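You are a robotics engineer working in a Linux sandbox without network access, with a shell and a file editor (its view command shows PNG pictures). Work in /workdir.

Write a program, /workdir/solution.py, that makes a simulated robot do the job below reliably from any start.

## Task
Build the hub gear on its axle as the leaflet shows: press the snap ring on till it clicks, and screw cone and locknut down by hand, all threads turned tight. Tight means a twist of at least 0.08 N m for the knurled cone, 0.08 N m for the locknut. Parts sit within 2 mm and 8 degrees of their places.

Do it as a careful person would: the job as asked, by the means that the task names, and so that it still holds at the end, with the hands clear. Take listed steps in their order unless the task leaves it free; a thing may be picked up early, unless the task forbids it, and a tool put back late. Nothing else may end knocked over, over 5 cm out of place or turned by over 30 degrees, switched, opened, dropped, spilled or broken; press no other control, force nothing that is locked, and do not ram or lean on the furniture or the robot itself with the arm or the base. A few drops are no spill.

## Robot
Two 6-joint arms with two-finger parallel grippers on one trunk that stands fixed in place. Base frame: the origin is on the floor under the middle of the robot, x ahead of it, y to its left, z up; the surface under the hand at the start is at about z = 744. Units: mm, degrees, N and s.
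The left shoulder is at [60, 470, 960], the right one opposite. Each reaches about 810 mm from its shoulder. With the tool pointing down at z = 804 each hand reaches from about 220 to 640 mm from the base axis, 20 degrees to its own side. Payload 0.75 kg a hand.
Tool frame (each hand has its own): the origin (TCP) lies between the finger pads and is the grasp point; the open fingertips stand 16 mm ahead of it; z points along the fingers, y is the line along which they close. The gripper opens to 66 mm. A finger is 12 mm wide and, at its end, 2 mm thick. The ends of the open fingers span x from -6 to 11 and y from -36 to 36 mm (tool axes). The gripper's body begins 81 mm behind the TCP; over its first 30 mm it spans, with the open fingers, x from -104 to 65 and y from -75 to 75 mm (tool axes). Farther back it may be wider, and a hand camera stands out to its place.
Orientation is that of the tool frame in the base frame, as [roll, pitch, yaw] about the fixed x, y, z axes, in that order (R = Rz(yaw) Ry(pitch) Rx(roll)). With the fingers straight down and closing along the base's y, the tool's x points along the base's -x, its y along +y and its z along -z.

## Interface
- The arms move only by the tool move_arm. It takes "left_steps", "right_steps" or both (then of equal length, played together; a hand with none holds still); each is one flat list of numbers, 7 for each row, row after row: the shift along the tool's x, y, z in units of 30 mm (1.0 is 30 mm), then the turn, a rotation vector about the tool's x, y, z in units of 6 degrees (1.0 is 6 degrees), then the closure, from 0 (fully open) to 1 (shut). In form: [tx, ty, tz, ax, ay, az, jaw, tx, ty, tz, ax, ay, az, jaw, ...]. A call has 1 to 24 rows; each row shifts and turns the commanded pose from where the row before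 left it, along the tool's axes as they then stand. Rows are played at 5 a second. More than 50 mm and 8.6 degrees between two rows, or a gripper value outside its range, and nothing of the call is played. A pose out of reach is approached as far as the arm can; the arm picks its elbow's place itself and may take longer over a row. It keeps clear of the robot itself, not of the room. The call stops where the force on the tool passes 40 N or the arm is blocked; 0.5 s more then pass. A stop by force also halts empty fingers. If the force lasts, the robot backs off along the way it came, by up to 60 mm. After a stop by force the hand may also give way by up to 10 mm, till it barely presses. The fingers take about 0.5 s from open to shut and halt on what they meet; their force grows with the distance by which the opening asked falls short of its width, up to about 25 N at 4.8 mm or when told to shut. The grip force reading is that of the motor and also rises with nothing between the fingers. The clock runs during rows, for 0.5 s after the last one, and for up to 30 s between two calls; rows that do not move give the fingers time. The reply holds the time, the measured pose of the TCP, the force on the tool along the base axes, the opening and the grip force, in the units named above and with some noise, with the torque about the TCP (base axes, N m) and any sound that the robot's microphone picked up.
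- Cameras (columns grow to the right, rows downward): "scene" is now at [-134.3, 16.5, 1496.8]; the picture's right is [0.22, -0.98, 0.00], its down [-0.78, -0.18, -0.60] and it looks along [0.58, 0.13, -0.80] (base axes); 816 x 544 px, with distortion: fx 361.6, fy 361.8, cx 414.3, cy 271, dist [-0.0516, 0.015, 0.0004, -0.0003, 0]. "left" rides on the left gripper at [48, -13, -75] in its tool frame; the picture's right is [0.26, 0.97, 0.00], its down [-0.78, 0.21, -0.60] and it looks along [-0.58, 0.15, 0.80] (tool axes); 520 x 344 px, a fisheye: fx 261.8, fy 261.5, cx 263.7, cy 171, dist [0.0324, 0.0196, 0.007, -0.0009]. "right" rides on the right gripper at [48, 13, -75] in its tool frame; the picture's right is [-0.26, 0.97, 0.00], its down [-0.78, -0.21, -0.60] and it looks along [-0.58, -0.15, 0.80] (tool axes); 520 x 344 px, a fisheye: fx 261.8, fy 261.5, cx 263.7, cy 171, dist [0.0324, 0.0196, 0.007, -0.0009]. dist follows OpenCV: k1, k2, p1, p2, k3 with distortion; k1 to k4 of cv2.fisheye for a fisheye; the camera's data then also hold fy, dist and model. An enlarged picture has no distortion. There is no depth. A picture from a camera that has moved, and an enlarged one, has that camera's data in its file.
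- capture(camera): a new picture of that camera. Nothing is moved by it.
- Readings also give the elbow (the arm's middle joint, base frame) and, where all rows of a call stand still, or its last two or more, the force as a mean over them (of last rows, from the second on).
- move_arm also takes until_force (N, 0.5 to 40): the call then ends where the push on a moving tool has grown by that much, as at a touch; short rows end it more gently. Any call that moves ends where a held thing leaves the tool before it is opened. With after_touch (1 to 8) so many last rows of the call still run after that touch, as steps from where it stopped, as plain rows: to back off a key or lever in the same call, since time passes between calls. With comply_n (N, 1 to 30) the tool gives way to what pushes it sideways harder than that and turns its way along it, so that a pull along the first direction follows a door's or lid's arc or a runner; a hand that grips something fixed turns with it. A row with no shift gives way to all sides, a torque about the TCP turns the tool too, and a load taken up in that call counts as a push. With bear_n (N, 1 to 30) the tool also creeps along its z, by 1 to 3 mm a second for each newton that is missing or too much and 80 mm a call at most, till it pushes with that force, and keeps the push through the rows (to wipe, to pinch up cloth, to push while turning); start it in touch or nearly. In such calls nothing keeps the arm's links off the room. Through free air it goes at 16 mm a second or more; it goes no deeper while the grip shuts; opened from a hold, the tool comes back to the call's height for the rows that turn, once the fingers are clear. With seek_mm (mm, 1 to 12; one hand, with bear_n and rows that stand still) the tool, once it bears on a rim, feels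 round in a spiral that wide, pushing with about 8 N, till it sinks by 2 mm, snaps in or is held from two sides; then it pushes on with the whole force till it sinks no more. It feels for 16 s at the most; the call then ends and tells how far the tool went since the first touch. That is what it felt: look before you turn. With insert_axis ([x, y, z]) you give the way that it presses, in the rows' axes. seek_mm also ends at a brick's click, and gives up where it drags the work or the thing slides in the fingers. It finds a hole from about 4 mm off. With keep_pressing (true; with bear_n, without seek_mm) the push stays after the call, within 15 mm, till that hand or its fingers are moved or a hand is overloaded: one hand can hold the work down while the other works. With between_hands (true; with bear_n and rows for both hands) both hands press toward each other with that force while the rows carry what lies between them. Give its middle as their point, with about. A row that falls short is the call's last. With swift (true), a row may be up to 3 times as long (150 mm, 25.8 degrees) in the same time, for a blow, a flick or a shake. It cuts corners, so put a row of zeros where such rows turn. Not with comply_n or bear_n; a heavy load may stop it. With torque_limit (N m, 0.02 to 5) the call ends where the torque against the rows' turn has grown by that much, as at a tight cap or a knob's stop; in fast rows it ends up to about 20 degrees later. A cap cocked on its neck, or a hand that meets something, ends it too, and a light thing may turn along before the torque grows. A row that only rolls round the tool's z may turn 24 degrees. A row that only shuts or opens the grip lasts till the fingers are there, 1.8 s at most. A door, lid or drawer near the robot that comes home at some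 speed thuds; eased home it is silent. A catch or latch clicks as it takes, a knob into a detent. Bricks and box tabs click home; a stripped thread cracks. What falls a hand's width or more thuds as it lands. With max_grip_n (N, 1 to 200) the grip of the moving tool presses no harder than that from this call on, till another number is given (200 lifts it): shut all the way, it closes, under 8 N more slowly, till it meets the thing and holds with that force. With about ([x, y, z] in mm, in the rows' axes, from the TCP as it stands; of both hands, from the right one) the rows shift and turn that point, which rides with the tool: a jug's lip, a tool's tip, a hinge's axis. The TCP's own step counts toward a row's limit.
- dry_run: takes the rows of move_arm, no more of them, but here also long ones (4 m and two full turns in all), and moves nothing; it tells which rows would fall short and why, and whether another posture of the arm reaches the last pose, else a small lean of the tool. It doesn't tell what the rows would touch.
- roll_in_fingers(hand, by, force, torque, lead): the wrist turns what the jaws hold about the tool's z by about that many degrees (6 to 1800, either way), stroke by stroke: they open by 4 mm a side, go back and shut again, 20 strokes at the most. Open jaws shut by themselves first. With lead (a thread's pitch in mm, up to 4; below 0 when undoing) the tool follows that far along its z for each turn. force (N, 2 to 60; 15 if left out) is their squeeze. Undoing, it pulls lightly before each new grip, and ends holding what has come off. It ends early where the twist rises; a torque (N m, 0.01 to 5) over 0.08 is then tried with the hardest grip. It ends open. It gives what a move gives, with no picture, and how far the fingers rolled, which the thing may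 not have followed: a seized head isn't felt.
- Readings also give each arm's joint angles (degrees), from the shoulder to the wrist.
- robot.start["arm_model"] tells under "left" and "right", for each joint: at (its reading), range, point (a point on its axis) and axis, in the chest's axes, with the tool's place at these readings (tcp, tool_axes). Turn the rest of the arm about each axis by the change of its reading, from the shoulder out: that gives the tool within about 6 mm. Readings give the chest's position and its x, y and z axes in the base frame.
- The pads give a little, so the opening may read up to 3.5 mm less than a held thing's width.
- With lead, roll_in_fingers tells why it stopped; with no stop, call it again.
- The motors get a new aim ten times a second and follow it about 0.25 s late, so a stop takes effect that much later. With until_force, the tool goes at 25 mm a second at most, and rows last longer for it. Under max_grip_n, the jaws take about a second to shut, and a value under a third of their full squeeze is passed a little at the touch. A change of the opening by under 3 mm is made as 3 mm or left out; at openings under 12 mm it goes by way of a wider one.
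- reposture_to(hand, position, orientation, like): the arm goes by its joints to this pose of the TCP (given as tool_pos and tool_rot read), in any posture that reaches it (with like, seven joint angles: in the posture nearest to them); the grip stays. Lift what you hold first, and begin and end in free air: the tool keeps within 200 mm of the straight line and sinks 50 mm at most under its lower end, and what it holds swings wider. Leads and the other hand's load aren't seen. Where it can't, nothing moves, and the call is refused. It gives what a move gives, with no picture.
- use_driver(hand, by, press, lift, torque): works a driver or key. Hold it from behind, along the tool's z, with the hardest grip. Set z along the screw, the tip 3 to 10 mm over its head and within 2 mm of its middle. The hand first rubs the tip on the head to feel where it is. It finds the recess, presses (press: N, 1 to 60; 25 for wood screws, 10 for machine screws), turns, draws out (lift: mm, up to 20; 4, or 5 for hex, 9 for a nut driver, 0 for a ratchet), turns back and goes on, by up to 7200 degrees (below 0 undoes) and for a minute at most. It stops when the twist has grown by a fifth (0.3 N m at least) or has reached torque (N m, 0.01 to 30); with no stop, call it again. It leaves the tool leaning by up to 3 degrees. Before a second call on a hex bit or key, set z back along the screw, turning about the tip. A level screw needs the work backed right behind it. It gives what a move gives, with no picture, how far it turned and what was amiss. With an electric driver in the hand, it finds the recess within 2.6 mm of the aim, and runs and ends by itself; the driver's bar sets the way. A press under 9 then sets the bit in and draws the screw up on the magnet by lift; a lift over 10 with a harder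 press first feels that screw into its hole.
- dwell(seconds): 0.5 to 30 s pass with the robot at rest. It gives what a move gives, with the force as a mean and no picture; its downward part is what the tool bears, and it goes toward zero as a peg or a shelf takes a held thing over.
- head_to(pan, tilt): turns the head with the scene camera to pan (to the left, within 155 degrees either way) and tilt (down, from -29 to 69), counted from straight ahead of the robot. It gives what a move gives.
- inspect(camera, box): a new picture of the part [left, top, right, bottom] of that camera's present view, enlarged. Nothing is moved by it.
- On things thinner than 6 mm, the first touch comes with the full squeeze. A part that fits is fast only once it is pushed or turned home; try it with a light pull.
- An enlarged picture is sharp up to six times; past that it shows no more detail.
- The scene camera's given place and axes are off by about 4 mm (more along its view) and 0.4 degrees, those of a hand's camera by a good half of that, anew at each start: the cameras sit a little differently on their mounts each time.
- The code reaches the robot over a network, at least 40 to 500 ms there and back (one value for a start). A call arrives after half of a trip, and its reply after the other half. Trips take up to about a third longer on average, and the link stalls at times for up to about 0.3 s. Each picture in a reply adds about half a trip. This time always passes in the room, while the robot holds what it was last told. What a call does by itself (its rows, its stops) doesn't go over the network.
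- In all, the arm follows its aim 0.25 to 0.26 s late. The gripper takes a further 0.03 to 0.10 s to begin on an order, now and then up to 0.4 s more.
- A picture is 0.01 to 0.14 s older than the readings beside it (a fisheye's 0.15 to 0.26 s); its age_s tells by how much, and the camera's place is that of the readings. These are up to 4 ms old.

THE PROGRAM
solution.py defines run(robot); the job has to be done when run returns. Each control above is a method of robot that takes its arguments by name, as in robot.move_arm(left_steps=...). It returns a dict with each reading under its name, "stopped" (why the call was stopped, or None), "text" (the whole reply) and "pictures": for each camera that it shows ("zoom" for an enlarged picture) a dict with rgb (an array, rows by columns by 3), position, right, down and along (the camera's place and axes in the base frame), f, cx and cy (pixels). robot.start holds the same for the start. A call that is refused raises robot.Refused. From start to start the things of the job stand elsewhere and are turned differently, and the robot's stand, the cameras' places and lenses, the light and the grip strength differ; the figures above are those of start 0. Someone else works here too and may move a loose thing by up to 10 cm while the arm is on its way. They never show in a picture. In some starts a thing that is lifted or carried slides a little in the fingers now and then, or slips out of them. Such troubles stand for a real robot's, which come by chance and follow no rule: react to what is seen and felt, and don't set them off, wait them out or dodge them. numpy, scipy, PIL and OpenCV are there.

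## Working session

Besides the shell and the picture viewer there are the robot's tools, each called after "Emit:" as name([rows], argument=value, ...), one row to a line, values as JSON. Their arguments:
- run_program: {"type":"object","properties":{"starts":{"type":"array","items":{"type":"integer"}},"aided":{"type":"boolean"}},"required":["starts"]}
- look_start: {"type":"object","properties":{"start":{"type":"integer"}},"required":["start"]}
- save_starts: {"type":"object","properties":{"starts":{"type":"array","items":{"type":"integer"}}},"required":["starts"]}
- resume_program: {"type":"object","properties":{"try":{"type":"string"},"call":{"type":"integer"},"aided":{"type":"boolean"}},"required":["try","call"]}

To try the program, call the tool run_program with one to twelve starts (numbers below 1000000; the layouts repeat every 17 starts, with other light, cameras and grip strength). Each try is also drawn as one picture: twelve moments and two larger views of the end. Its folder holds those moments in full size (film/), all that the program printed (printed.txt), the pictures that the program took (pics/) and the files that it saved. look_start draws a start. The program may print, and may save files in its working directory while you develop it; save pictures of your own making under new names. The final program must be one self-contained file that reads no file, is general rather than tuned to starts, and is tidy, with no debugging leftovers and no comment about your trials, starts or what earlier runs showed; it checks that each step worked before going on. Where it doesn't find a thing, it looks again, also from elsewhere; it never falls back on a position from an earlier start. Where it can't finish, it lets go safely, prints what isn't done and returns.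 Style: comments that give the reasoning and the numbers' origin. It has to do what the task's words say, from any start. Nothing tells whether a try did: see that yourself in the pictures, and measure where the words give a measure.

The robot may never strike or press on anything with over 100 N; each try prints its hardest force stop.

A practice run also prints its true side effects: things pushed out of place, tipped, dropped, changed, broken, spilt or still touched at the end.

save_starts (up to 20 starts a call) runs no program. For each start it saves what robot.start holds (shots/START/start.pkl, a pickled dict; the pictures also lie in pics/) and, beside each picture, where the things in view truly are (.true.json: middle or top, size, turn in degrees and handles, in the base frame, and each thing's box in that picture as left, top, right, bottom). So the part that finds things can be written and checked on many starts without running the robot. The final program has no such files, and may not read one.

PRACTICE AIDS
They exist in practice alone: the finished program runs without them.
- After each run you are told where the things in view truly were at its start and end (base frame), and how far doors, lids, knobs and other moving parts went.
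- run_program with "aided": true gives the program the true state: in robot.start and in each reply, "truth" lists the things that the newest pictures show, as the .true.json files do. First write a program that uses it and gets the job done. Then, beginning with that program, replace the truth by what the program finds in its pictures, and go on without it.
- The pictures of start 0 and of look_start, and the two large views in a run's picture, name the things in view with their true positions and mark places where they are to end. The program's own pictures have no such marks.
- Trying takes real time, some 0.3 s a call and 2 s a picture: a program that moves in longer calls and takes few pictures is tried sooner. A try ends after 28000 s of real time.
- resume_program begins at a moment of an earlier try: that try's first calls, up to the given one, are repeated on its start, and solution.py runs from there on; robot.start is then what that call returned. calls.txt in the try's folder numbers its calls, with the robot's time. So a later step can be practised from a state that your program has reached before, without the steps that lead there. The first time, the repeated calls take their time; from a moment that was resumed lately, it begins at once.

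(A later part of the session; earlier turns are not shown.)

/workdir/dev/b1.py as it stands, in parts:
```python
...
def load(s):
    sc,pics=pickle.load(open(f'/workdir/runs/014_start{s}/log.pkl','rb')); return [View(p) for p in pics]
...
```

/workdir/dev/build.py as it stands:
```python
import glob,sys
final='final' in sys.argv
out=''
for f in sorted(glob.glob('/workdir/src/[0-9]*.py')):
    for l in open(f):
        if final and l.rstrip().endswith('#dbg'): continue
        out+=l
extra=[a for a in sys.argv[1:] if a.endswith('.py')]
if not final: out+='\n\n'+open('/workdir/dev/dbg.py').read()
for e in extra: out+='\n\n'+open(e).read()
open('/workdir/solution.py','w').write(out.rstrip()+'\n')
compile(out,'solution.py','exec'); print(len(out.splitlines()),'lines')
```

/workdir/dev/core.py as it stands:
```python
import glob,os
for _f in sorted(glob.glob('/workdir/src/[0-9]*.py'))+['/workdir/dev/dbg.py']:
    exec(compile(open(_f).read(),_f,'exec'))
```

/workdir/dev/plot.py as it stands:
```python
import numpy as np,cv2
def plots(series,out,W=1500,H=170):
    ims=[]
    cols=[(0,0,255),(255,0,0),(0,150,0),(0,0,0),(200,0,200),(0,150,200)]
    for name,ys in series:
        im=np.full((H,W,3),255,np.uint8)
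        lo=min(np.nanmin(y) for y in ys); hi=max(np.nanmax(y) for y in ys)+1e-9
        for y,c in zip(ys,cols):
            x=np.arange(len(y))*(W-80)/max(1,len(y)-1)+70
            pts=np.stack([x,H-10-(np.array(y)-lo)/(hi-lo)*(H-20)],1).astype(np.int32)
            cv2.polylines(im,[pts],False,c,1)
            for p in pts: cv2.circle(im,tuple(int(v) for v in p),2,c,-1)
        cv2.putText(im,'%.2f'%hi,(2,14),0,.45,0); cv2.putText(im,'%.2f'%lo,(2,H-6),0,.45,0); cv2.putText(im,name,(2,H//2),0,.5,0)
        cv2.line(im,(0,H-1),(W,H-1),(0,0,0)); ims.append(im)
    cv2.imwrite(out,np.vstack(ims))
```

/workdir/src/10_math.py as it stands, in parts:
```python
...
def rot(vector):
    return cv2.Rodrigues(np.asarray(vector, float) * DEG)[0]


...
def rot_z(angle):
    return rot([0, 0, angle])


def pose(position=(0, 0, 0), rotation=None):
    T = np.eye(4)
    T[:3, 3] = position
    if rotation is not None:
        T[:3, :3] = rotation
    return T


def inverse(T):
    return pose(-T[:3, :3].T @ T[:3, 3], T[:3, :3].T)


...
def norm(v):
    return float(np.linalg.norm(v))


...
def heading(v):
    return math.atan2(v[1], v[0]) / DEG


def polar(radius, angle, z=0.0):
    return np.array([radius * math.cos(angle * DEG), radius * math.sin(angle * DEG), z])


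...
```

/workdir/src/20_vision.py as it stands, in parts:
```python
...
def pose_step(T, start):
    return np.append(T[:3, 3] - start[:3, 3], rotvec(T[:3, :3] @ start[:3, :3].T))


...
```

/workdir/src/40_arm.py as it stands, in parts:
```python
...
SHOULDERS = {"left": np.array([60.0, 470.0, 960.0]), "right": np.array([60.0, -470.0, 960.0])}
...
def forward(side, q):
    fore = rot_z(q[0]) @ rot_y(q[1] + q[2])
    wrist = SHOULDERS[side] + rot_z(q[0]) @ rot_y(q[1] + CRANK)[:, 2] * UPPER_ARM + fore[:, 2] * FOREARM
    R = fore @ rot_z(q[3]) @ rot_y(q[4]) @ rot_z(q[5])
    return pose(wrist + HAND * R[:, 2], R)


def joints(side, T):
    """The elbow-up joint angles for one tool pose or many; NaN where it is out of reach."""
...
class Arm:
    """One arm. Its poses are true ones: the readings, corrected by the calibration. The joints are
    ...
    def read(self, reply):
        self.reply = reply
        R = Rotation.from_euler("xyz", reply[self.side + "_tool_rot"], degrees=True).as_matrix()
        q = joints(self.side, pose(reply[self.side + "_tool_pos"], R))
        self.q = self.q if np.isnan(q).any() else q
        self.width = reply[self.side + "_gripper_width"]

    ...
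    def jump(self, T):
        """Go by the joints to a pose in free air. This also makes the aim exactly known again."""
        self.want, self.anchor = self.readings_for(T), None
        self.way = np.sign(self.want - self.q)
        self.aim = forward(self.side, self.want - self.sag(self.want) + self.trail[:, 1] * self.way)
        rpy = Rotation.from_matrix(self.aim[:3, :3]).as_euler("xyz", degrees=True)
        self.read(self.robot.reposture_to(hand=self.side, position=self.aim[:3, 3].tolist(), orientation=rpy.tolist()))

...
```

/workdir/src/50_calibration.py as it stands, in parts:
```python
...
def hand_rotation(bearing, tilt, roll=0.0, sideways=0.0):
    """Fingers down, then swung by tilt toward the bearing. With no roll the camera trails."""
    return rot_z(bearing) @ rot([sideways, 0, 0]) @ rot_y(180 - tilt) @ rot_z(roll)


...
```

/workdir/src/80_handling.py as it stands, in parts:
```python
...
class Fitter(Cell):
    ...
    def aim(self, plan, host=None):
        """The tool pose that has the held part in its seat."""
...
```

```bash
cd /workdir; cat > dev/c2.py <<'EOF'
exec(open('/workdir/dev/core.py').read())
import sys
out=pickle.load(open(sys.argv[1],'rb'))
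def rpy(T):
    e=Rotation.from_matrix(T[:3,:3]).as_euler('xyz',degrees=True); e[0]%=360; return e
for i,o in enumerate(out):
    if o['tag'] not in ('pitch','roll','shoulder'): continue
    A=forward('left',o['aim']); T=forward('left',o['q'])
    print(f"{o['tag']:8s}",' '.join('%7.2f'%v for v in [*A[:3,3],*rpy(A)]),' | ',' '.join('%6.1f'%v for v in [*T[:3,3],*rpy(T)]),' | ',' '.join('%5.2f'%v for v in o['aim']-o['q']),'|',o['F'])
EOF
python3 dev/c2.py runs/019_start0/log.pkl
```

```text
pitch     382.19   68.29  892.14  180.07   14.44  148.53  |   378.0   74.3  871.2  179.1   12.2  148.6  |   0.02 -1.68 -1.13 -0.16  0.34  0.42 | [-0.28, 0.27, -2.29]
pitch     382.05   68.62  892.06  180.03   14.35  148.53  |   378.2   74.2  871.7  179.2   12.2  148.6  |  -0.03 -1.65 -1.07 -0.03  0.40  0.30 | [0.86, -1.41, -1.85]
pitch     381.85   68.85  891.99  179.98   14.26  148.53  |   377.4   75.2  871.9  179.0   11.9  148.6  |   0.00 -1.60 -1.07 -0.09  0.09  0.35 | [-0.16, 0.39, -2.11]
pitch     381.63   69.23  891.89  179.94   14.17  148.53  |   377.5   75.0  872.4  179.0   11.9  148.6  |   0.01 -1.62 -0.94 -0.08  0.07  0.34 | [0.77, -0.86, -1.55]
pitch     381.43   69.46  891.82  179.90   14.08  148.53  |   377.7   74.8  872.6  179.0   12.0  148.6  |   0.02 -1.59 -0.95 -0.14  0.25  0.38 | [0.84, -1.31, -1.6]
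pitch     381.29   69.79  891.74  179.86   13.99  148.53  |   377.5   75.1  872.9  179.0   11.9  148.6  |   0.01 -1.56 -0.93 -0.08  0.21  0.33 | [0.26, -0.45, -1.75]
pitch     381.09   70.02  891.67  179.81   13.90  148.53  |   377.7   74.9  873.3  179.0   12.0  148.6  |   0.01 -1.52 -0.94 -0.12  0.36  0.36 | [0.09, -0.18, -1.59]
pitch     380.95   70.35  891.60  179.77   13.80  148.53  |   377.8   74.8  873.7  179.0   12.0  148.6  |   0.02 -1.51 -0.87 -0.13  0.39  0.36 | [0.22, -0.24, -1.57]
pitch     380.75   70.58  891.53  179.73   13.71  148.53  |   377.9   74.8  873.9  179.0   12.0  148.6  |   0.00 -1.50 -0.85 -0.12  0.46  0.34 | [2.24, -2.77, -1.1]
pitch     380.52   70.96  891.43  179.69   13.62  148.53  |   376.0   76.8  874.1  178.8   11.2  148.7  |   0.01 -1.47 -0.74  0.06 -0.40  0.31 | [-1.57, 1.53, -1.76]
pitch     380.33   71.19  891.36  179.65   13.53  148.53  |   376.1   76.6  874.5  178.9   11.3  148.7  |  -0.02 -1.40 -0.79  0.12 -0.19  0.25 | [-0.51, 0.29, -1.38]
pitch     380.18   71.52  891.29  179.60   13.44  148.53  |   376.3   76.2  874.8  178.9   11.3  148.7  |  -0.00 -1.45 -0.64  0.13 -0.18  0.25 | [0.06, 0.19, -1.17]
roll      380.56   71.76  891.34  179.47   13.49  148.45  |   376.5   75.9  875.1  178.9   11.4  148.5  |   0.00 -1.42 -0.63  0.27 -0.10  0.06 | [0.24, -0.9, -0.89]
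roll      380.93   72.00  891.39  179.34   13.54  148.35  |   376.8   75.8  875.4  178.9   11.5  148.3  |  -0.02 -1.38 -0.66  0.41 -0.01 -0.14 | [-0.81, 0.48, -1.21]
roll      381.22   72.29  891.42  179.20   13.60  148.27  |   378.5   76.9  876.0  178.3   11.7  148.2  |  -0.01 -1.41 -0.52 -0.16 -0.18  0.16 | [0.68, -0.84, -0.78]
roll      381.60   72.53  891.47  179.07   13.65  148.18  |   378.5   76.8  876.2  178.3   11.8  148.2  |   0.02 -1.35 -0.59 -0.07 -0.08  0.23 | [1.4, -1.34, -0.71]
roll      381.97   72.76  891.53  178.94   13.70  148.09  |   378.5   76.6  876.4  178.4   11.8  148.2  |  -0.01 -1.34 -0.57  0.20 -0.06  0.14 | [-0.23, 0.12, -1.11]
roll      382.30   72.92  891.58  178.81   13.75  148.00  |   378.6   77.1  876.5  178.2   11.7  148.0  |  -0.01 -1.35 -0.53  0.22 -0.25  0.00 | [-0.31, 0.7, -1.1]
roll      382.67   73.15  891.64  178.68   13.81  147.92  |   378.7   77.0  876.7  178.2   11.7  147.8  |  -0.03 -1.34 -0.49  0.42 -0.28 -0.24 | [-0.85, 0.51, -0.97]
roll      383.05   73.39  891.69  178.54   13.85  147.82  |   378.8   76.9  876.9  178.2   11.8  147.8  |  -0.02 -1.30 -0.54  0.52 -0.17 -0.20 | [-0.55, 0.49, -0.92]
roll      383.34   73.68  891.73  178.40   13.90  147.74  |   380.7   78.0  877.4  177.5   12.1  147.6  |   0.02 -1.31 -0.47 -0.21 -0.23  0.14 | [0.25, 0.32, -0.59]
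roll      383.71   73.91  891.79  178.27   13.95  147.65  |   380.8   78.0  877.6  177.5   12.1  147.6  |   0.02 -1.31 -0.44 -0.06 -0.26  0.14 | [0.63, -0.65, -0.9]
roll      384.09   74.15  891.85  178.14   14.00  147.56  |   380.8   77.9  877.8  177.5   12.1  147.6  |   0.03 -1.30 -0.41  0.09 -0.30  0.14 | [0.1, 0.05, -0.58]
roll      384.46   74.38  891.91  178.00   14.05  147.47  |   380.9   77.9  877.9  177.5   12.1  147.6  |   0.01 -1.31 -0.38  0.26 -0.33  0.12 | [0.32, -0.15, -0.52]
shoulder  384.27   74.58  890.09  177.93   13.86  147.45  |   381.6   77.7  878.0  177.5   12.4  147.4  |  -0.02 -1.03 -0.52  0.14  0.05 -0.02 | [0.98, -1.81, 0.28]
shoulder  384.21   74.81  888.30  177.85   13.68  147.43  |   381.4   78.2  877.8  177.4   12.2  147.4  |  -0.01 -0.88 -0.46  0.14 -0.20 -0.02 | [0.11, 0.0, -0.01]
shoulder  383.99   75.02  886.58  177.78   13.49  147.42  |   381.4   78.2  877.8  177.4   12.2  147.4  |  -0.02 -0.69 -0.45  0.14 -0.19 -0.03 | [-0.46, 0.66, 0.5]
shoulder  383.87   75.18  884.79  177.70   13.30  147.40  |   381.5   78.2  877.6  177.4   12.2  147.4  |  -0.03 -0.50 -0.47  0.14 -0.16 -0.04 | [-0.08, -0.01, 1.21]
shoulder  383.66   75.39  882.97  177.64   13.12  147.38  |   381.8   78.0  877.5  177.4   12.4  147.4  |  -0.02 -0.28 -0.55  0.02  0.07  0.06 | [0.03, -0.2, 1.19]
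shoulder  383.58   75.64  881.19  177.57   12.93  147.37  |   381.6   78.7  873.9  177.1   12.0  147.3  |   0.01 -0.51 -0.52 -0.13 -0.01  0.10 | [-1.24, 1.77, 0.62]
shoulder  383.34   75.88  879.47  177.49   12.75  147.34  |   381.9   78.4  873.7  177.2   12.1  147.3  |  -0.03 -0.34 -0.53 -0.06  0.16  0.04 | [0.55, -0.69, 1.66]
shoulder  383.21   76.05  877.68  177.42   12.56  147.33  |   380.6   79.3  869.7  177.1   11.4  147.4  |  -0.02 -0.57 -0.52  0.13 -0.10  0.05 | [-1.7, 2.28, 0.47]
shoulder  382.98   76.29  875.87  177.35   12.37  147.32  |   380.8   79.2  869.0  177.1   11.5  147.4  |  -0.02 -0.41 -0.61  0.06  0.11  0.10 | [-0.81, 1.02, 1.3]
shoulder  382.89   76.56  874.09  177.27   12.18  147.30  |   380.8   80.0  866.3  176.8   11.1  147.2  |  -0.03 -0.58 -0.49 -0.05 -0.11 -0.02 | [-1.45, 2.22, 0.75]
shoulder  382.66   76.80  872.28  177.20   11.99  147.29  |   380.9   79.9  866.0  176.8   11.1  147.3  |  -0.03 -0.44 -0.44 -0.07 -0.10  0.08 | [-0.27, 0.96, 1.45]
shoulder  382.49   77.00  870.60  177.13   11.80  147.28  |   379.4   80.6  861.9  176.7   10.5  147.4  |   0.03 -0.66 -0.52  0.06 -0.21  0.18 | [-1.29, 1.9, 0.82]
shoulder  382.25   77.26  868.79  177.06   11.62  147.26  |   379.4   80.6  861.8  176.8   10.5  147.4  |  -0.02 -0.45 -0.54  0.17 -0.16  0.09 | [-0.96, 0.91, 1.15]
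shoulder  382.15   77.55  867.01  176.99   11.43  147.25  |   380.0   80.0  860.8  176.8   10.6  147.4  |  -0.01 -0.43 -0.46  0.10  0.02  0.15 | [-0.65, 0.86, 1.25]
shoulder  381.90   77.81  865.21  176.92   11.25  147.22  |   379.7   81.4  858.2  176.5   10.3  147.3  |  -0.02 -0.44 -0.59 -0.08 -0.02  0.17 | [-0.86, 1.93, 0.92]
shoulder  381.71   78.04  863.53  176.84   11.06  147.21  |   379.8   81.1  857.5  176.5   10.3  147.3  |  -0.01 -0.35 -0.57 -0.09  0.07  0.20 | [-0.38, 1.18, 1.29]
pitch     302.39  148.82  859.91  180.58    1.44  146.91  |   297.7  155.1  846.1  179.9   -0.6  147.0  |  -0.04 -1.44 -0.88  0.07  0.17  0.02 | [-0.05, 0.03, -2.67]
pitch     302.11  149.12  859.89  180.54    1.34  146.91  |   297.8  154.8  846.5  179.9   -0.5  147.0  |  -0.01 -1.39 -0.86  0.03  0.31  0.06 | [-0.06, -0.12, -2.35]
pitch     301.97  149.45  859.89  180.51    1.25  146.91  |   298.0  154.6  846.8  179.9   -0.5  147.0  |  -0.00 -1.41 -0.77  0.03  0.32  0.07 | [1.09, -1.34, -1.96]
pitch     301.77  149.70  859.88  180.47    1.15  146.91  |   296.8  155.6  847.0  179.9   -0.9  147.0  |  -0.02 -1.34 -0.83  0.20  0.05 -0.05 | [-0.78, 0.79, -1.92]
pitch     301.58  149.95  859.87  180.44    1.06  146.91  |   297.0  155.4  847.4  179.9   -0.9  147.0  |  -0.03 -1.34 -0.74  0.20  0.05 -0.05 | [-0.7, 0.44, -1.81]
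pitch     301.30  150.25  859.86  180.41    0.97  146.91  |   297.1  155.2  847.9  179.9   -0.8  147.0  |  -0.01 -1.28 -0.72  0.16  0.16 -0.01 | [-0.17, 0.16, -1.57]
pitch     301.10  150.50  859.86  180.37    0.87  146.90  |   297.2  155.1  848.1  179.9   -0.8  147.0  |  -0.02 -1.27 -0.69  0.16  0.23 -0.01 | [0.82, -1.07, -1.55]
pitch     300.90  150.74  859.85  180.34    0.78  146.90  |   297.3  155.0  848.3  179.9   -0.7  147.0  |  -0.00 -1.22 -0.73  0.12  0.40  0.03 | [0.65, -1.06, -1.41]
pitch     300.68  151.13  859.85  180.31    0.68  146.90  |   297.2  154.9  848.6  179.9   -0.7  147.0  |   0.03 -1.20 -0.68  0.11  0.45  0.06 | [0.71, -1.18, -1.47]
pitch     300.48  151.38  859.84  180.27    0.59  146.90  |   296.1  156.6  849.0  179.7   -1.4  147.0  |  -0.02 -1.23 -0.54  0.18 -0.29 -0.03 | [-1.7, 1.87, -1.27]
pitch     300.28  151.63  859.84  180.24    0.50  146.90  |   296.3  156.3  849.3  179.7   -1.3  147.0  |  -0.00 -1.20 -0.52  0.13 -0.15  0.01 | [-1.33, 1.5, -1.31]
pitch     300.09  151.87  859.84  180.20    0.40  146.90  |   296.5  156.2  849.4  179.7   -1.3  147.0  |  -0.02 -1.21 -0.48  0.14 -0.08 -0.01 | [-0.03, -0.23, -0.69]
roll      300.39  152.15  859.83  180.08    0.44  146.82  |   296.5  156.1  849.7  179.7   -1.3  147.1  |  -0.02 -1.20 -0.44  0.29 -0.13  0.09 | [0.9, -1.15, -0.52]
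roll      300.77  152.38  859.84  179.96    0.48  146.73  |   297.2  156.7  850.0  179.6   -1.2  146.8  |  -0.08 -1.12 -0.50  0.27 -0.09 -0.17 | [0.55, -0.87, -0.91]
roll      301.08  152.66  859.84  179.84    0.53  146.65  |   297.3  156.7  850.1  179.6   -1.2  146.8  |  -0.09 -1.12 -0.46  0.43 -0.13 -0.19 | [0.45, -0.51, -0.88]
roll      301.46  152.88  859.84  179.72    0.57  146.56  |   297.3  156.6  850.2  179.6   -1.1  146.8  |  -0.07 -1.06 -0.53  0.54 -0.02 -0.14 | [0.31, -0.83, -0.8]
roll      301.77  153.16  859.84  179.61    0.61  146.48  |   298.6  157.3  849.7  179.2   -0.9  146.4  |  -0.05 -1.13 -0.54  0.13  0.11 -0.21 | [1.07, -1.04, -0.85]
roll      302.16  153.38  859.85  179.49    0.65  146.39  |   298.6  157.3  849.8  179.2   -0.9  146.4  |  -0.05 -1.11 -0.55  0.29  0.10 -0.21 | [0.78, -0.94, -0.89]
roll      302.46  153.66  859.85  179.38    0.69  146.31  |   299.4  157.6  850.1  179.0   -0.8  146.3  |  -0.06 -1.11 -0.49  0.16  0.07 -0.16 | [1.09, -1.11, -0.83]
roll      302.85  153.88  859.86  179.26    0.74  146.22  |   299.4  157.6  850.2  179.0   -0.8  146.3  |  -0.06 -1.09 -0.49  0.32  0.05 -0.16 | [0.97, -1.09, -0.64]
roll      303.21  154.24  859.87  179.14    0.78  146.14  |   300.1  159.1  850.7  178.5   -0.8  146.2  |  -0.02 -1.02 -0.50 -0.10 -0.18  0.09 | [0.43, 0.14, -0.88]
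roll      303.60  154.46  859.88  179.03    0.82  146.05  |   300.1  159.0  850.8  178.5   -0.8  146.2  |  -0.01 -1.01 -0.49  0.04 -0.20  0.12 | [-0.26, 1.02, -0.59]
roll      303.90  154.74  859.88  178.91    0.86  145.97  |   300.2  158.8  851.0  178.5   -0.8  146.2  |  -0.01 -1.03 -0.42  0.20 -0.26  0.11 | [-0.84, 0.74, -0.73]
roll      304.29  154.96  859.89  178.78    0.89  145.88  |   301.4  158.5  850.9  178.4   -0.5  146.1  |  -0.02 -1.04 -0.42  0.11  0.01  0.14 | [0.74, -1.31, -0.89]
shoulder  304.05  155.28  858.49  178.72    0.70  145.87  |   301.7  158.0  850.9  178.5   -0.3  146.1  |  -0.02 -0.82 -0.45  0.13  0.24  0.13 | [1.43, -1.85, -0.23]
shoulder  303.89  155.55  857.09  178.65    0.51  145.88  |   301.7  158.0  850.8  178.5   -0.3  146.1  |  -0.02 -0.62 -0.47  0.14  0.26  0.13 | [0.51, -0.96, 0.48]
shoulder  303.65  155.87  855.69  178.59    0.32  145.87  |   301.8  158.9  850.8  178.2   -0.4  146.0  |   0.02 -0.43 -0.46 -0.17  0.07  0.25 | [-1.4, 1.76, 0.85]
shoulder  303.42  156.07  854.29  178.52    0.13  145.88  |   300.6  159.5  849.5  178.3   -0.8  146.1  |  -0.02 -0.36 -0.55  0.11 -0.05  0.13 | [-0.91, 1.08, 1.23]
shoulder  303.17  156.40  852.99  178.46   -0.06  145.87  |   300.6  159.7  848.8  178.2   -0.9  146.1  |  -0.00 -0.30 -0.51  0.03 -0.08  0.20 | [-1.28, 1.17, 1.35]
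shoulder  303.00  156.68  851.59  178.39   -0.25  145.88  |   301.3  159.1  847.9  178.3   -0.7  146.1  |  -0.05 -0.20 -0.54  0.07  0.28  0.14 | [-0.06, 0.0, 1.52]
shoulder  302.74  157.03  850.20  178.33   -0.43  145.87  |   300.0  160.8  845.4  178.0   -1.5  146.1  |  -0.03 -0.43 -0.45  0.05 -0.25  0.16 | [-1.58, 1.43, 0.69]
shoulder  302.56  157.32  848.80  178.26   -0.62  145.88  |   300.2  160.6  845.2  178.1   -1.5  146.1  |  -0.08 -0.27 -0.43  0.17 -0.19  0.04 | [-0.89, 1.01, 1.2]
shoulder  302.30  157.67  847.41  178.20   -0.81  145.87  |   300.7  159.8  843.5  178.1   -1.3  146.1  |  -0.04 -0.30 -0.44  0.08  0.24  0.15 | [-0.1, 0.33, 1.48]
shoulder  302.06  157.88  846.02  178.14   -1.00  145.88  |   299.3  161.8  840.4  177.8   -2.1  146.1  |  -0.04 -0.53 -0.49  0.05 -0.14  0.14 | [-1.23, 1.36, 0.79]
shoulder  301.79  158.24  844.63  178.07   -1.19  145.88  |   299.4  161.8  840.0  177.8   -2.1  146.1  |  -0.06 -0.39 -0.48  0.05 -0.08  0.13 | [-0.97, 1.34, 1.36]
shoulder  301.52  158.60  843.24  178.01   -1.38  145.88  |   299.4  161.2  839.6  177.9   -2.0  146.1  |  -0.03 -0.25 -0.48  0.12  0.09  0.11 | [-0.09, 0.29, 0.93]
shoulder  301.32  158.91  841.95  177.94   -1.57  145.88  |   298.3  163.1  837.0  177.6   -2.8  146.2  |  -0.06 -0.48 -0.43  0.11 -0.37  0.17 | [-1.24, 1.41, 0.89]
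shoulder  301.05  159.28  840.57  177.88   -1.76  145.89  |   298.0  163.0  836.1  177.6   -2.9  146.2  |  -0.03 -0.43 -0.40  0.15 -0.35  0.17 | [-1.49, 2.01, 0.8]
shoulder  300.85  159.60  839.18  177.81   -1.95  145.88  |   298.7  162.3  835.4  177.7   -2.6  146.1  |  -0.05 -0.27 -0.48  0.13  0.09  0.09 | [-0.8, 0.31, 1.59]
shoulder  300.51  159.89  837.80  177.75   -2.14  145.89  |   298.1  163.5  832.8  177.5   -3.1  146.2  |  -0.08 -0.47 -0.46  0.10 -0.07  0.15 | [-0.17, 0.36, 0.83]
```

```bash
cd /workdir; cat > dev/c2.py <<'EOF'
exec(open('/workdir/dev/core.py').read())
import sys
out=pickle.load(open(sys.argv[1],'rb'))
prev=None
for i,o in enumerate(out):
    A=forward('left',o['aim']); T=forward('left',o['q'])
    if o['tag'] in ('pitch','roll'):
        qu=Rotation.from_matrix(A[:3,:3]).as_quat()
        d=pose_step(T,prev)
        print(f"{o['tag']:6s} z",' '.join('%7.2f'%v for v in 100*A[:3,2]),' y',' '.join('%7.2f'%v for v in 100*A[:3,1]),' q',' '.join('%7.2f'%v for v in 100*qu),' | ',' '.join('%5.2f'%v for v in d[3:]), '***' if norm(d[3:])>0.28 else '')
    prev=T
EOF
python3 dev/c2.py runs/019_start0/log.pkl
```

```text
pitch  z   21.21  -13.13  -96.84  y   52.24   85.27   -0.12  q   26.91   95.49   -3.47   12.08  |  -0.05 -0.09 -0.00 
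pitch  z   21.12  -12.99  -96.88  y   52.22   85.28   -0.05  q   26.91   95.50   -3.41   12.02  |  -0.08  0.05 -0.02 
pitch  z   21.03  -12.84  -96.92  y   52.20   85.29    0.03  q   26.91   95.51   -3.35   11.96  |   0.32  0.15  0.04 ***
pitch  z   20.94  -12.70  -96.96  y   52.19   85.30    0.10  q   26.91   95.52   -3.30   11.89  |   0.00  0.00  0.00 
pitch  z   20.85  -12.56  -96.99  y   52.17   85.31    0.17  q   26.91   95.53   -3.24   11.82  |  -0.05 -0.09  0.00 
pitch  z   20.75  -12.42  -97.03  y   52.16   85.32    0.24  q   26.90   95.54   -3.19   11.76  |   0.05  0.09  0.00 
pitch  z   20.67  -12.27  -97.07  y   52.14   85.33    0.32  q   26.90   95.55   -3.13   11.69  |  -0.05 -0.09 -0.00 
pitch  z   20.56  -12.12  -97.11  y   52.13   85.34    0.39  q   26.90   95.56   -3.07   11.62  |   0.00  0.00  0.00 
pitch  z   20.47  -11.98  -97.15  y   52.11   85.35    0.46  q   26.90   95.57   -3.01   11.56  |   0.00  0.00 -0.00 
pitch  z   20.37  -11.84  -97.18  y   52.10   85.36    0.52  q   26.90   95.58   -2.96   11.49  |   0.58  0.58  0.14 ***
pitch  z   20.28  -11.70  -97.22  y   52.08   85.36    0.59  q   26.90   95.59   -2.91   11.42  |  -0.14 -0.03 -0.02 
pitch  z   20.19  -11.54  -97.26  y   52.07   85.37    0.68  q   26.89   95.60   -2.84   11.36  |  -0.00 -0.00 -0.00 
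roll   z   20.37  -11.43  -97.24  y   52.14   85.32    0.90  q   26.95   95.58   -2.75   11.43  |  -0.05 -0.09 -0.20 
roll   z   20.54  -11.31  -97.21  y   52.23   85.27    1.12  q   27.01   95.56   -2.67   11.50  |  -0.05 -0.09 -0.20 
roll   z   20.73  -11.18  -97.19  y   52.31   85.22    1.35  q   27.06   95.53   -2.57   11.58  |   0.39 -0.48  0.02 ***
roll   z   20.91  -11.06  -97.16  y   52.40   85.16    1.58  q   27.13   95.51   -2.48   11.65  |  -0.05 -0.08 -0.00 
roll   z   21.08  -10.94  -97.14  y   52.47   85.11    1.80  q   27.18   95.49   -2.39   11.72  |  -0.08  0.05 -0.02 
roll   z   21.25  -10.83  -97.11  y   52.56   85.05    2.02  q   27.24   95.46   -2.31   11.79  |   0.22 -0.02 -0.16 
roll   z   21.44  -10.72  -97.09  y   52.63   85.00    2.24  q   27.30   95.44   -2.22   11.87  |  -0.00 -0.00 -0.20 
roll   z   21.62  -10.58  -97.06  y   52.72   84.94    2.48  q   27.36   95.42   -2.12   11.94  |  -0.05 -0.08  0.00 
roll   z   21.79  -10.47  -97.03  y   52.79   84.89    2.70  q   27.41   95.39   -2.03   12.01  |   0.42 -0.62 -0.06 ***
roll   z   21.97  -10.35  -97.01  y   52.88   84.83    2.93  q   27.48   95.37   -1.95   12.08  |   0.00  0.00 -0.00 
roll   z   22.14  -10.23  -96.98  y   52.95   84.77    3.15  q   27.53   95.35   -1.86   12.15  |  -0.00 -0.00  0.00 
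roll   z   22.34  -10.11  -96.95  y   53.03   84.71    3.39  q   27.59   95.32   -1.76   12.23  |   0.00  0.00  0.00 
pitch  z    1.56   -2.22  -99.96  y   54.61   83.76   -1.01  q   28.48   95.85   -0.84    1.06  |  -0.00  0.00 -0.00 
pitch  z    1.45   -2.06  -99.97  y   54.61   83.76   -0.94  q   28.48   95.85   -0.78    0.99  |  -0.05 -0.08  0.00 
pitch  z    1.35   -1.93  -99.97  y   54.61   83.77   -0.88  q   28.48   95.85   -0.73    0.92  |  -0.00 -0.00 -0.00 
pitch  z    1.24   -1.78  -99.98  y   54.61   83.77   -0.81  q   28.48   95.85   -0.68    0.85  |   0.22  0.34  0.00 ***
pitch  z    1.14   -1.65  -99.98  y   54.61   83.77   -0.76  q   28.48   95.85   -0.63    0.78  |  -0.00  0.00 -0.00 
pitch  z    1.04   -1.52  -99.98  y   54.61   83.77   -0.71  q   28.48   95.85   -0.58    0.71  |  -0.05 -0.08  0.00 
pitch  z    0.93   -1.37  -99.99  y   54.61   83.77   -0.64  q   28.48   95.85   -0.52    0.64  |   0.00  0.00 -0.00 
pitch  z    0.82   -1.24  -99.99  y   54.61   83.77   -0.59  q   28.48   95.86   -0.48    0.57  |  -0.05 -0.08 -0.00 
pitch  z    0.71   -1.10  -99.99  y   54.61   83.77   -0.53  q   28.48   95.86   -0.43    0.50  |   0.00  0.00  0.00 
pitch  z    0.61   -0.95  -99.99  y   54.61   83.77   -0.46  q   28.48   95.86   -0.37    0.43  |   0.55  0.48 -0.00 ***
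pitch  z    0.51   -0.82 -100.00  y   54.61   83.77   -0.41  q   28.48   95.86   -0.32    0.36  |  -0.05 -0.08  0.00 
pitch  z    0.40   -0.67 -100.00  y   54.61   83.77   -0.34  q   28.48   95.86   -0.26    0.29  |  -0.00 -0.00 -0.00 
roll   z    0.58   -0.53 -100.00  y   54.72   83.70   -0.13  q   28.55   95.84   -0.17    0.35  |   0.00  0.00  0.10 
roll   z    0.74   -0.41 -100.00  y   54.85   83.61    0.06  q   28.62   95.81   -0.09    0.41  |   0.03 -0.14 -0.30 ***
roll   z    0.93   -0.28 -100.00  y   54.97   83.54    0.27  q   28.69   95.79   -0.00    0.48  |  -0.00 -0.00 -0.00 
roll   z    1.10   -0.15  -99.99  y   55.10   83.45    0.48  q   28.77   95.77    0.09    0.55  |  -0.05 -0.08 -0.00 
roll   z    1.26   -0.03  -99.99  y   55.21   83.37    0.68  q   28.83   95.75    0.17    0.61  |   0.22 -0.39 -0.41 ***
roll   z    1.44    0.11  -99.99  y   55.34   83.29    0.89  q   28.91   95.73    0.26    0.67  |  -0.00 -0.00 -0.00 
roll   z    1.60    0.23  -99.99  y   55.45   83.21    1.08  q   28.97   95.71    0.34    0.73  |   0.11 -0.19 -0.10 
roll   z    1.79    0.36  -99.98  y   55.58   83.12    1.29  q   29.05   95.68    0.43    0.81  |   0.00 -0.00  0.00 
roll   z    1.97    0.49  -99.98  y   55.69   83.04    1.50  q   29.11   95.66    0.52    0.87  |   0.42 -0.28 -0.11 ***
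roll   z    2.13    0.61  -99.98  y   55.82   82.95    1.70  q   29.19   95.64    0.60    0.93  |  -0.00 -0.00  0.00 
roll   z    2.31    0.75  -99.97  y   55.93   82.87    1.91  q   29.25   95.62    0.69    0.99  |  -0.00 -0.00 -0.00 
roll   z    2.48    0.88  -99.97  y   56.06   82.78    2.12  q   29.33   95.59    0.79    1.06  |  -0.08 -0.30 -0.10 ***
```

```bash
cd /workdir; cat > dev/x7.py <<'EOF'
def run(robot):
    L,R=[Arm(robot,s) for s in ('left','right')]
    R.jump(R.rest_pose)
    out=[]
    def mv(goal,tag,rest=4):
        step=pose_step(inverse(L.aim)@goal,np.eye(4)); s,t=step[:3].round(1),step[3:].round(2)
        L.aim=L.aim@pose(s,rot(t))
        L.read(robot.move_arm(left_steps=[float(v) for v in [*(s/30),*(t/6),0]+[0]*7*rest]))
        r=L.reply
        out.append(dict(tag=tag,aim=joints('left',L.aim),q=L.q,F=r.get('left_mean force'),f=r['left_ft_force'],M=r['left_torque'],j=r['left_joint angles'],text=r['text']))
    T=pose([383,70,900],hand_rotation(heading(np.array([383,70,900])-SHOULDERS['left']),0))
    L.jump(T); robot.dwell(seconds=30); A=L.aim.copy(); q=joints('left',A)
    tri=lambda n:list(range(1,n+1))+list(range(n-1,-1,-1))
    for k in tri(36): mv(A@pose(rotation=rot_z(0.08*k)),'yaw')
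    for k in tri(36): mv(forward('left',q+[0,0,0,0,0.08*k,0]),'pitch')
    for k in tri(36): mv(forward('left',q+[0,0,0,0.08*k,0,0]),'roll')
    for k in tri(36): mv(A@pose([0.2*k,0,0]),'x')
    for k in tri(36): mv(A@pose([0,0.2*k,0]),'y')
    pickle.dump(out,open('log.pkl','wb'))
EOF
python3 dev/build.py dev/x7.py
```

```text
1614 lines
```

Emit:
run_program(starts=[0])

```text
start 0: the program ran to its end; ended at 602 s after 363 calls; force stops 0; side effects: none; picture: runs/020_start0/film.png
truly, at the start (base frame, mm): ball cage middle [253.0, 239.0, 747.0], turned -91.0 degrees; ball cage middle [238.0, 179.0, 747.0], turned -112.0 degrees; planet carrier middle [360.0, 188.0, 753.0], turned -90.0 degrees; planet pin middle [277.0, -48.0, 754.0], turned -105.0 degrees; planet gear middle [222.0, 102.0, 753.0], turned -90.0 degrees; planet pin middle [360.0, -78.0, 754.0], turned -37.0 degrees; planet gear middle [238.0, 68.0, 749.0], turned -84.0 degrees; planet pin middle [361.0, 133.0, 754.0], turned 157.0 degrees; planet gear middle [236.0, -52.0, 749.0], turned -104.0 degrees; gear ring middle [452.0, 230.0, 755.0], turned -98.0 degrees; pawl middle [327.0, 36.0, 750.0], turned 143.0 degrees; pawl middle [331.0, -78.0, 750.0], turned -73.0 degrees; bronze clutch middle [286.0, 95.0, 752.0], turned -105.0 degrees; ball ring middle [477.0, 79.0, 753.0], turned -89.0 degrees; sprocket driver middle [369.0, -22.0, 755.0], turned -86.0 degrees; dust ring middle [442.0, -95.0, 753.0], turned -90.0 degrees
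truly, at the end (base frame, mm): ball cage middle [253.0, 239.0, 747.0], turned -91.0 degrees; ball cage middle [238.0, 179.0, 747.0], turned -112.0 degrees; planet carrier middle [360.0, 188.0, 753.0], turned -90.0 degrees; planet pin middle [277.0, -48.0, 754.0], turned -105.0 degrees; planet gear middle [222.0, 102.0, 753.0], turned -90.0 degrees; planet pin middle [360.0, -78.0, 754.0], turned -37.0 degrees; planet gear middle [238.0, 68.0, 749.0], turned -84.0 degrees; planet pin middle [361.0, 133.0, 754.0], turned 157.0 degrees; planet gear middle [236.0, -52.0, 749.0], turned -104.0 degrees; gear ring middle [452.0, 230.0, 755.0], turned -98.0 degrees; pawl middle [327.0, 36.0, 750.0], turned 143.0 degrees; pawl middle [331.0, -78.0, 750.0], turned -73.0 degrees; bronze clutch middle [286.0, 95.0, 752.0], turned -105.0 degrees; ball ring middle [477.0, 79.0, 753.0], turned -89.0 degrees; sprocket driver middle [369.0, -22.0, 755.0], turned -86.0 degrees; dust ring middle [442.0, -95.0, 753.0], turned -90.0 degrees
```

```bash
cd /workdir; cat > dev/c2.py <<'EOF'
exec(open('/workdir/dev/core.py').read()); exec(open('/workdir/dev/plot.py').read())
import sys
out=pickle.load(open(sys.argv[1],'rb'))
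A=np.array([o['aim'] for o in out]); Q=np.array([o['q'] for o in out]); F=np.array([o['F'] for o in out])
b=Q[0,0]
S=[(f'j{j+1}',[A[:,j]-A[0,j],Q[:,j]-Q[0,j]]) for j in range(6)]
S.append(('F r,t,z',[F@polar(1,b),F@polar(1,b+90),F[:,2]]))
plots(S,'m0.png',1800,170)
EOF
python3 dev/c2.py runs/020_start0/log.pkl
```

```text
(no output)
```

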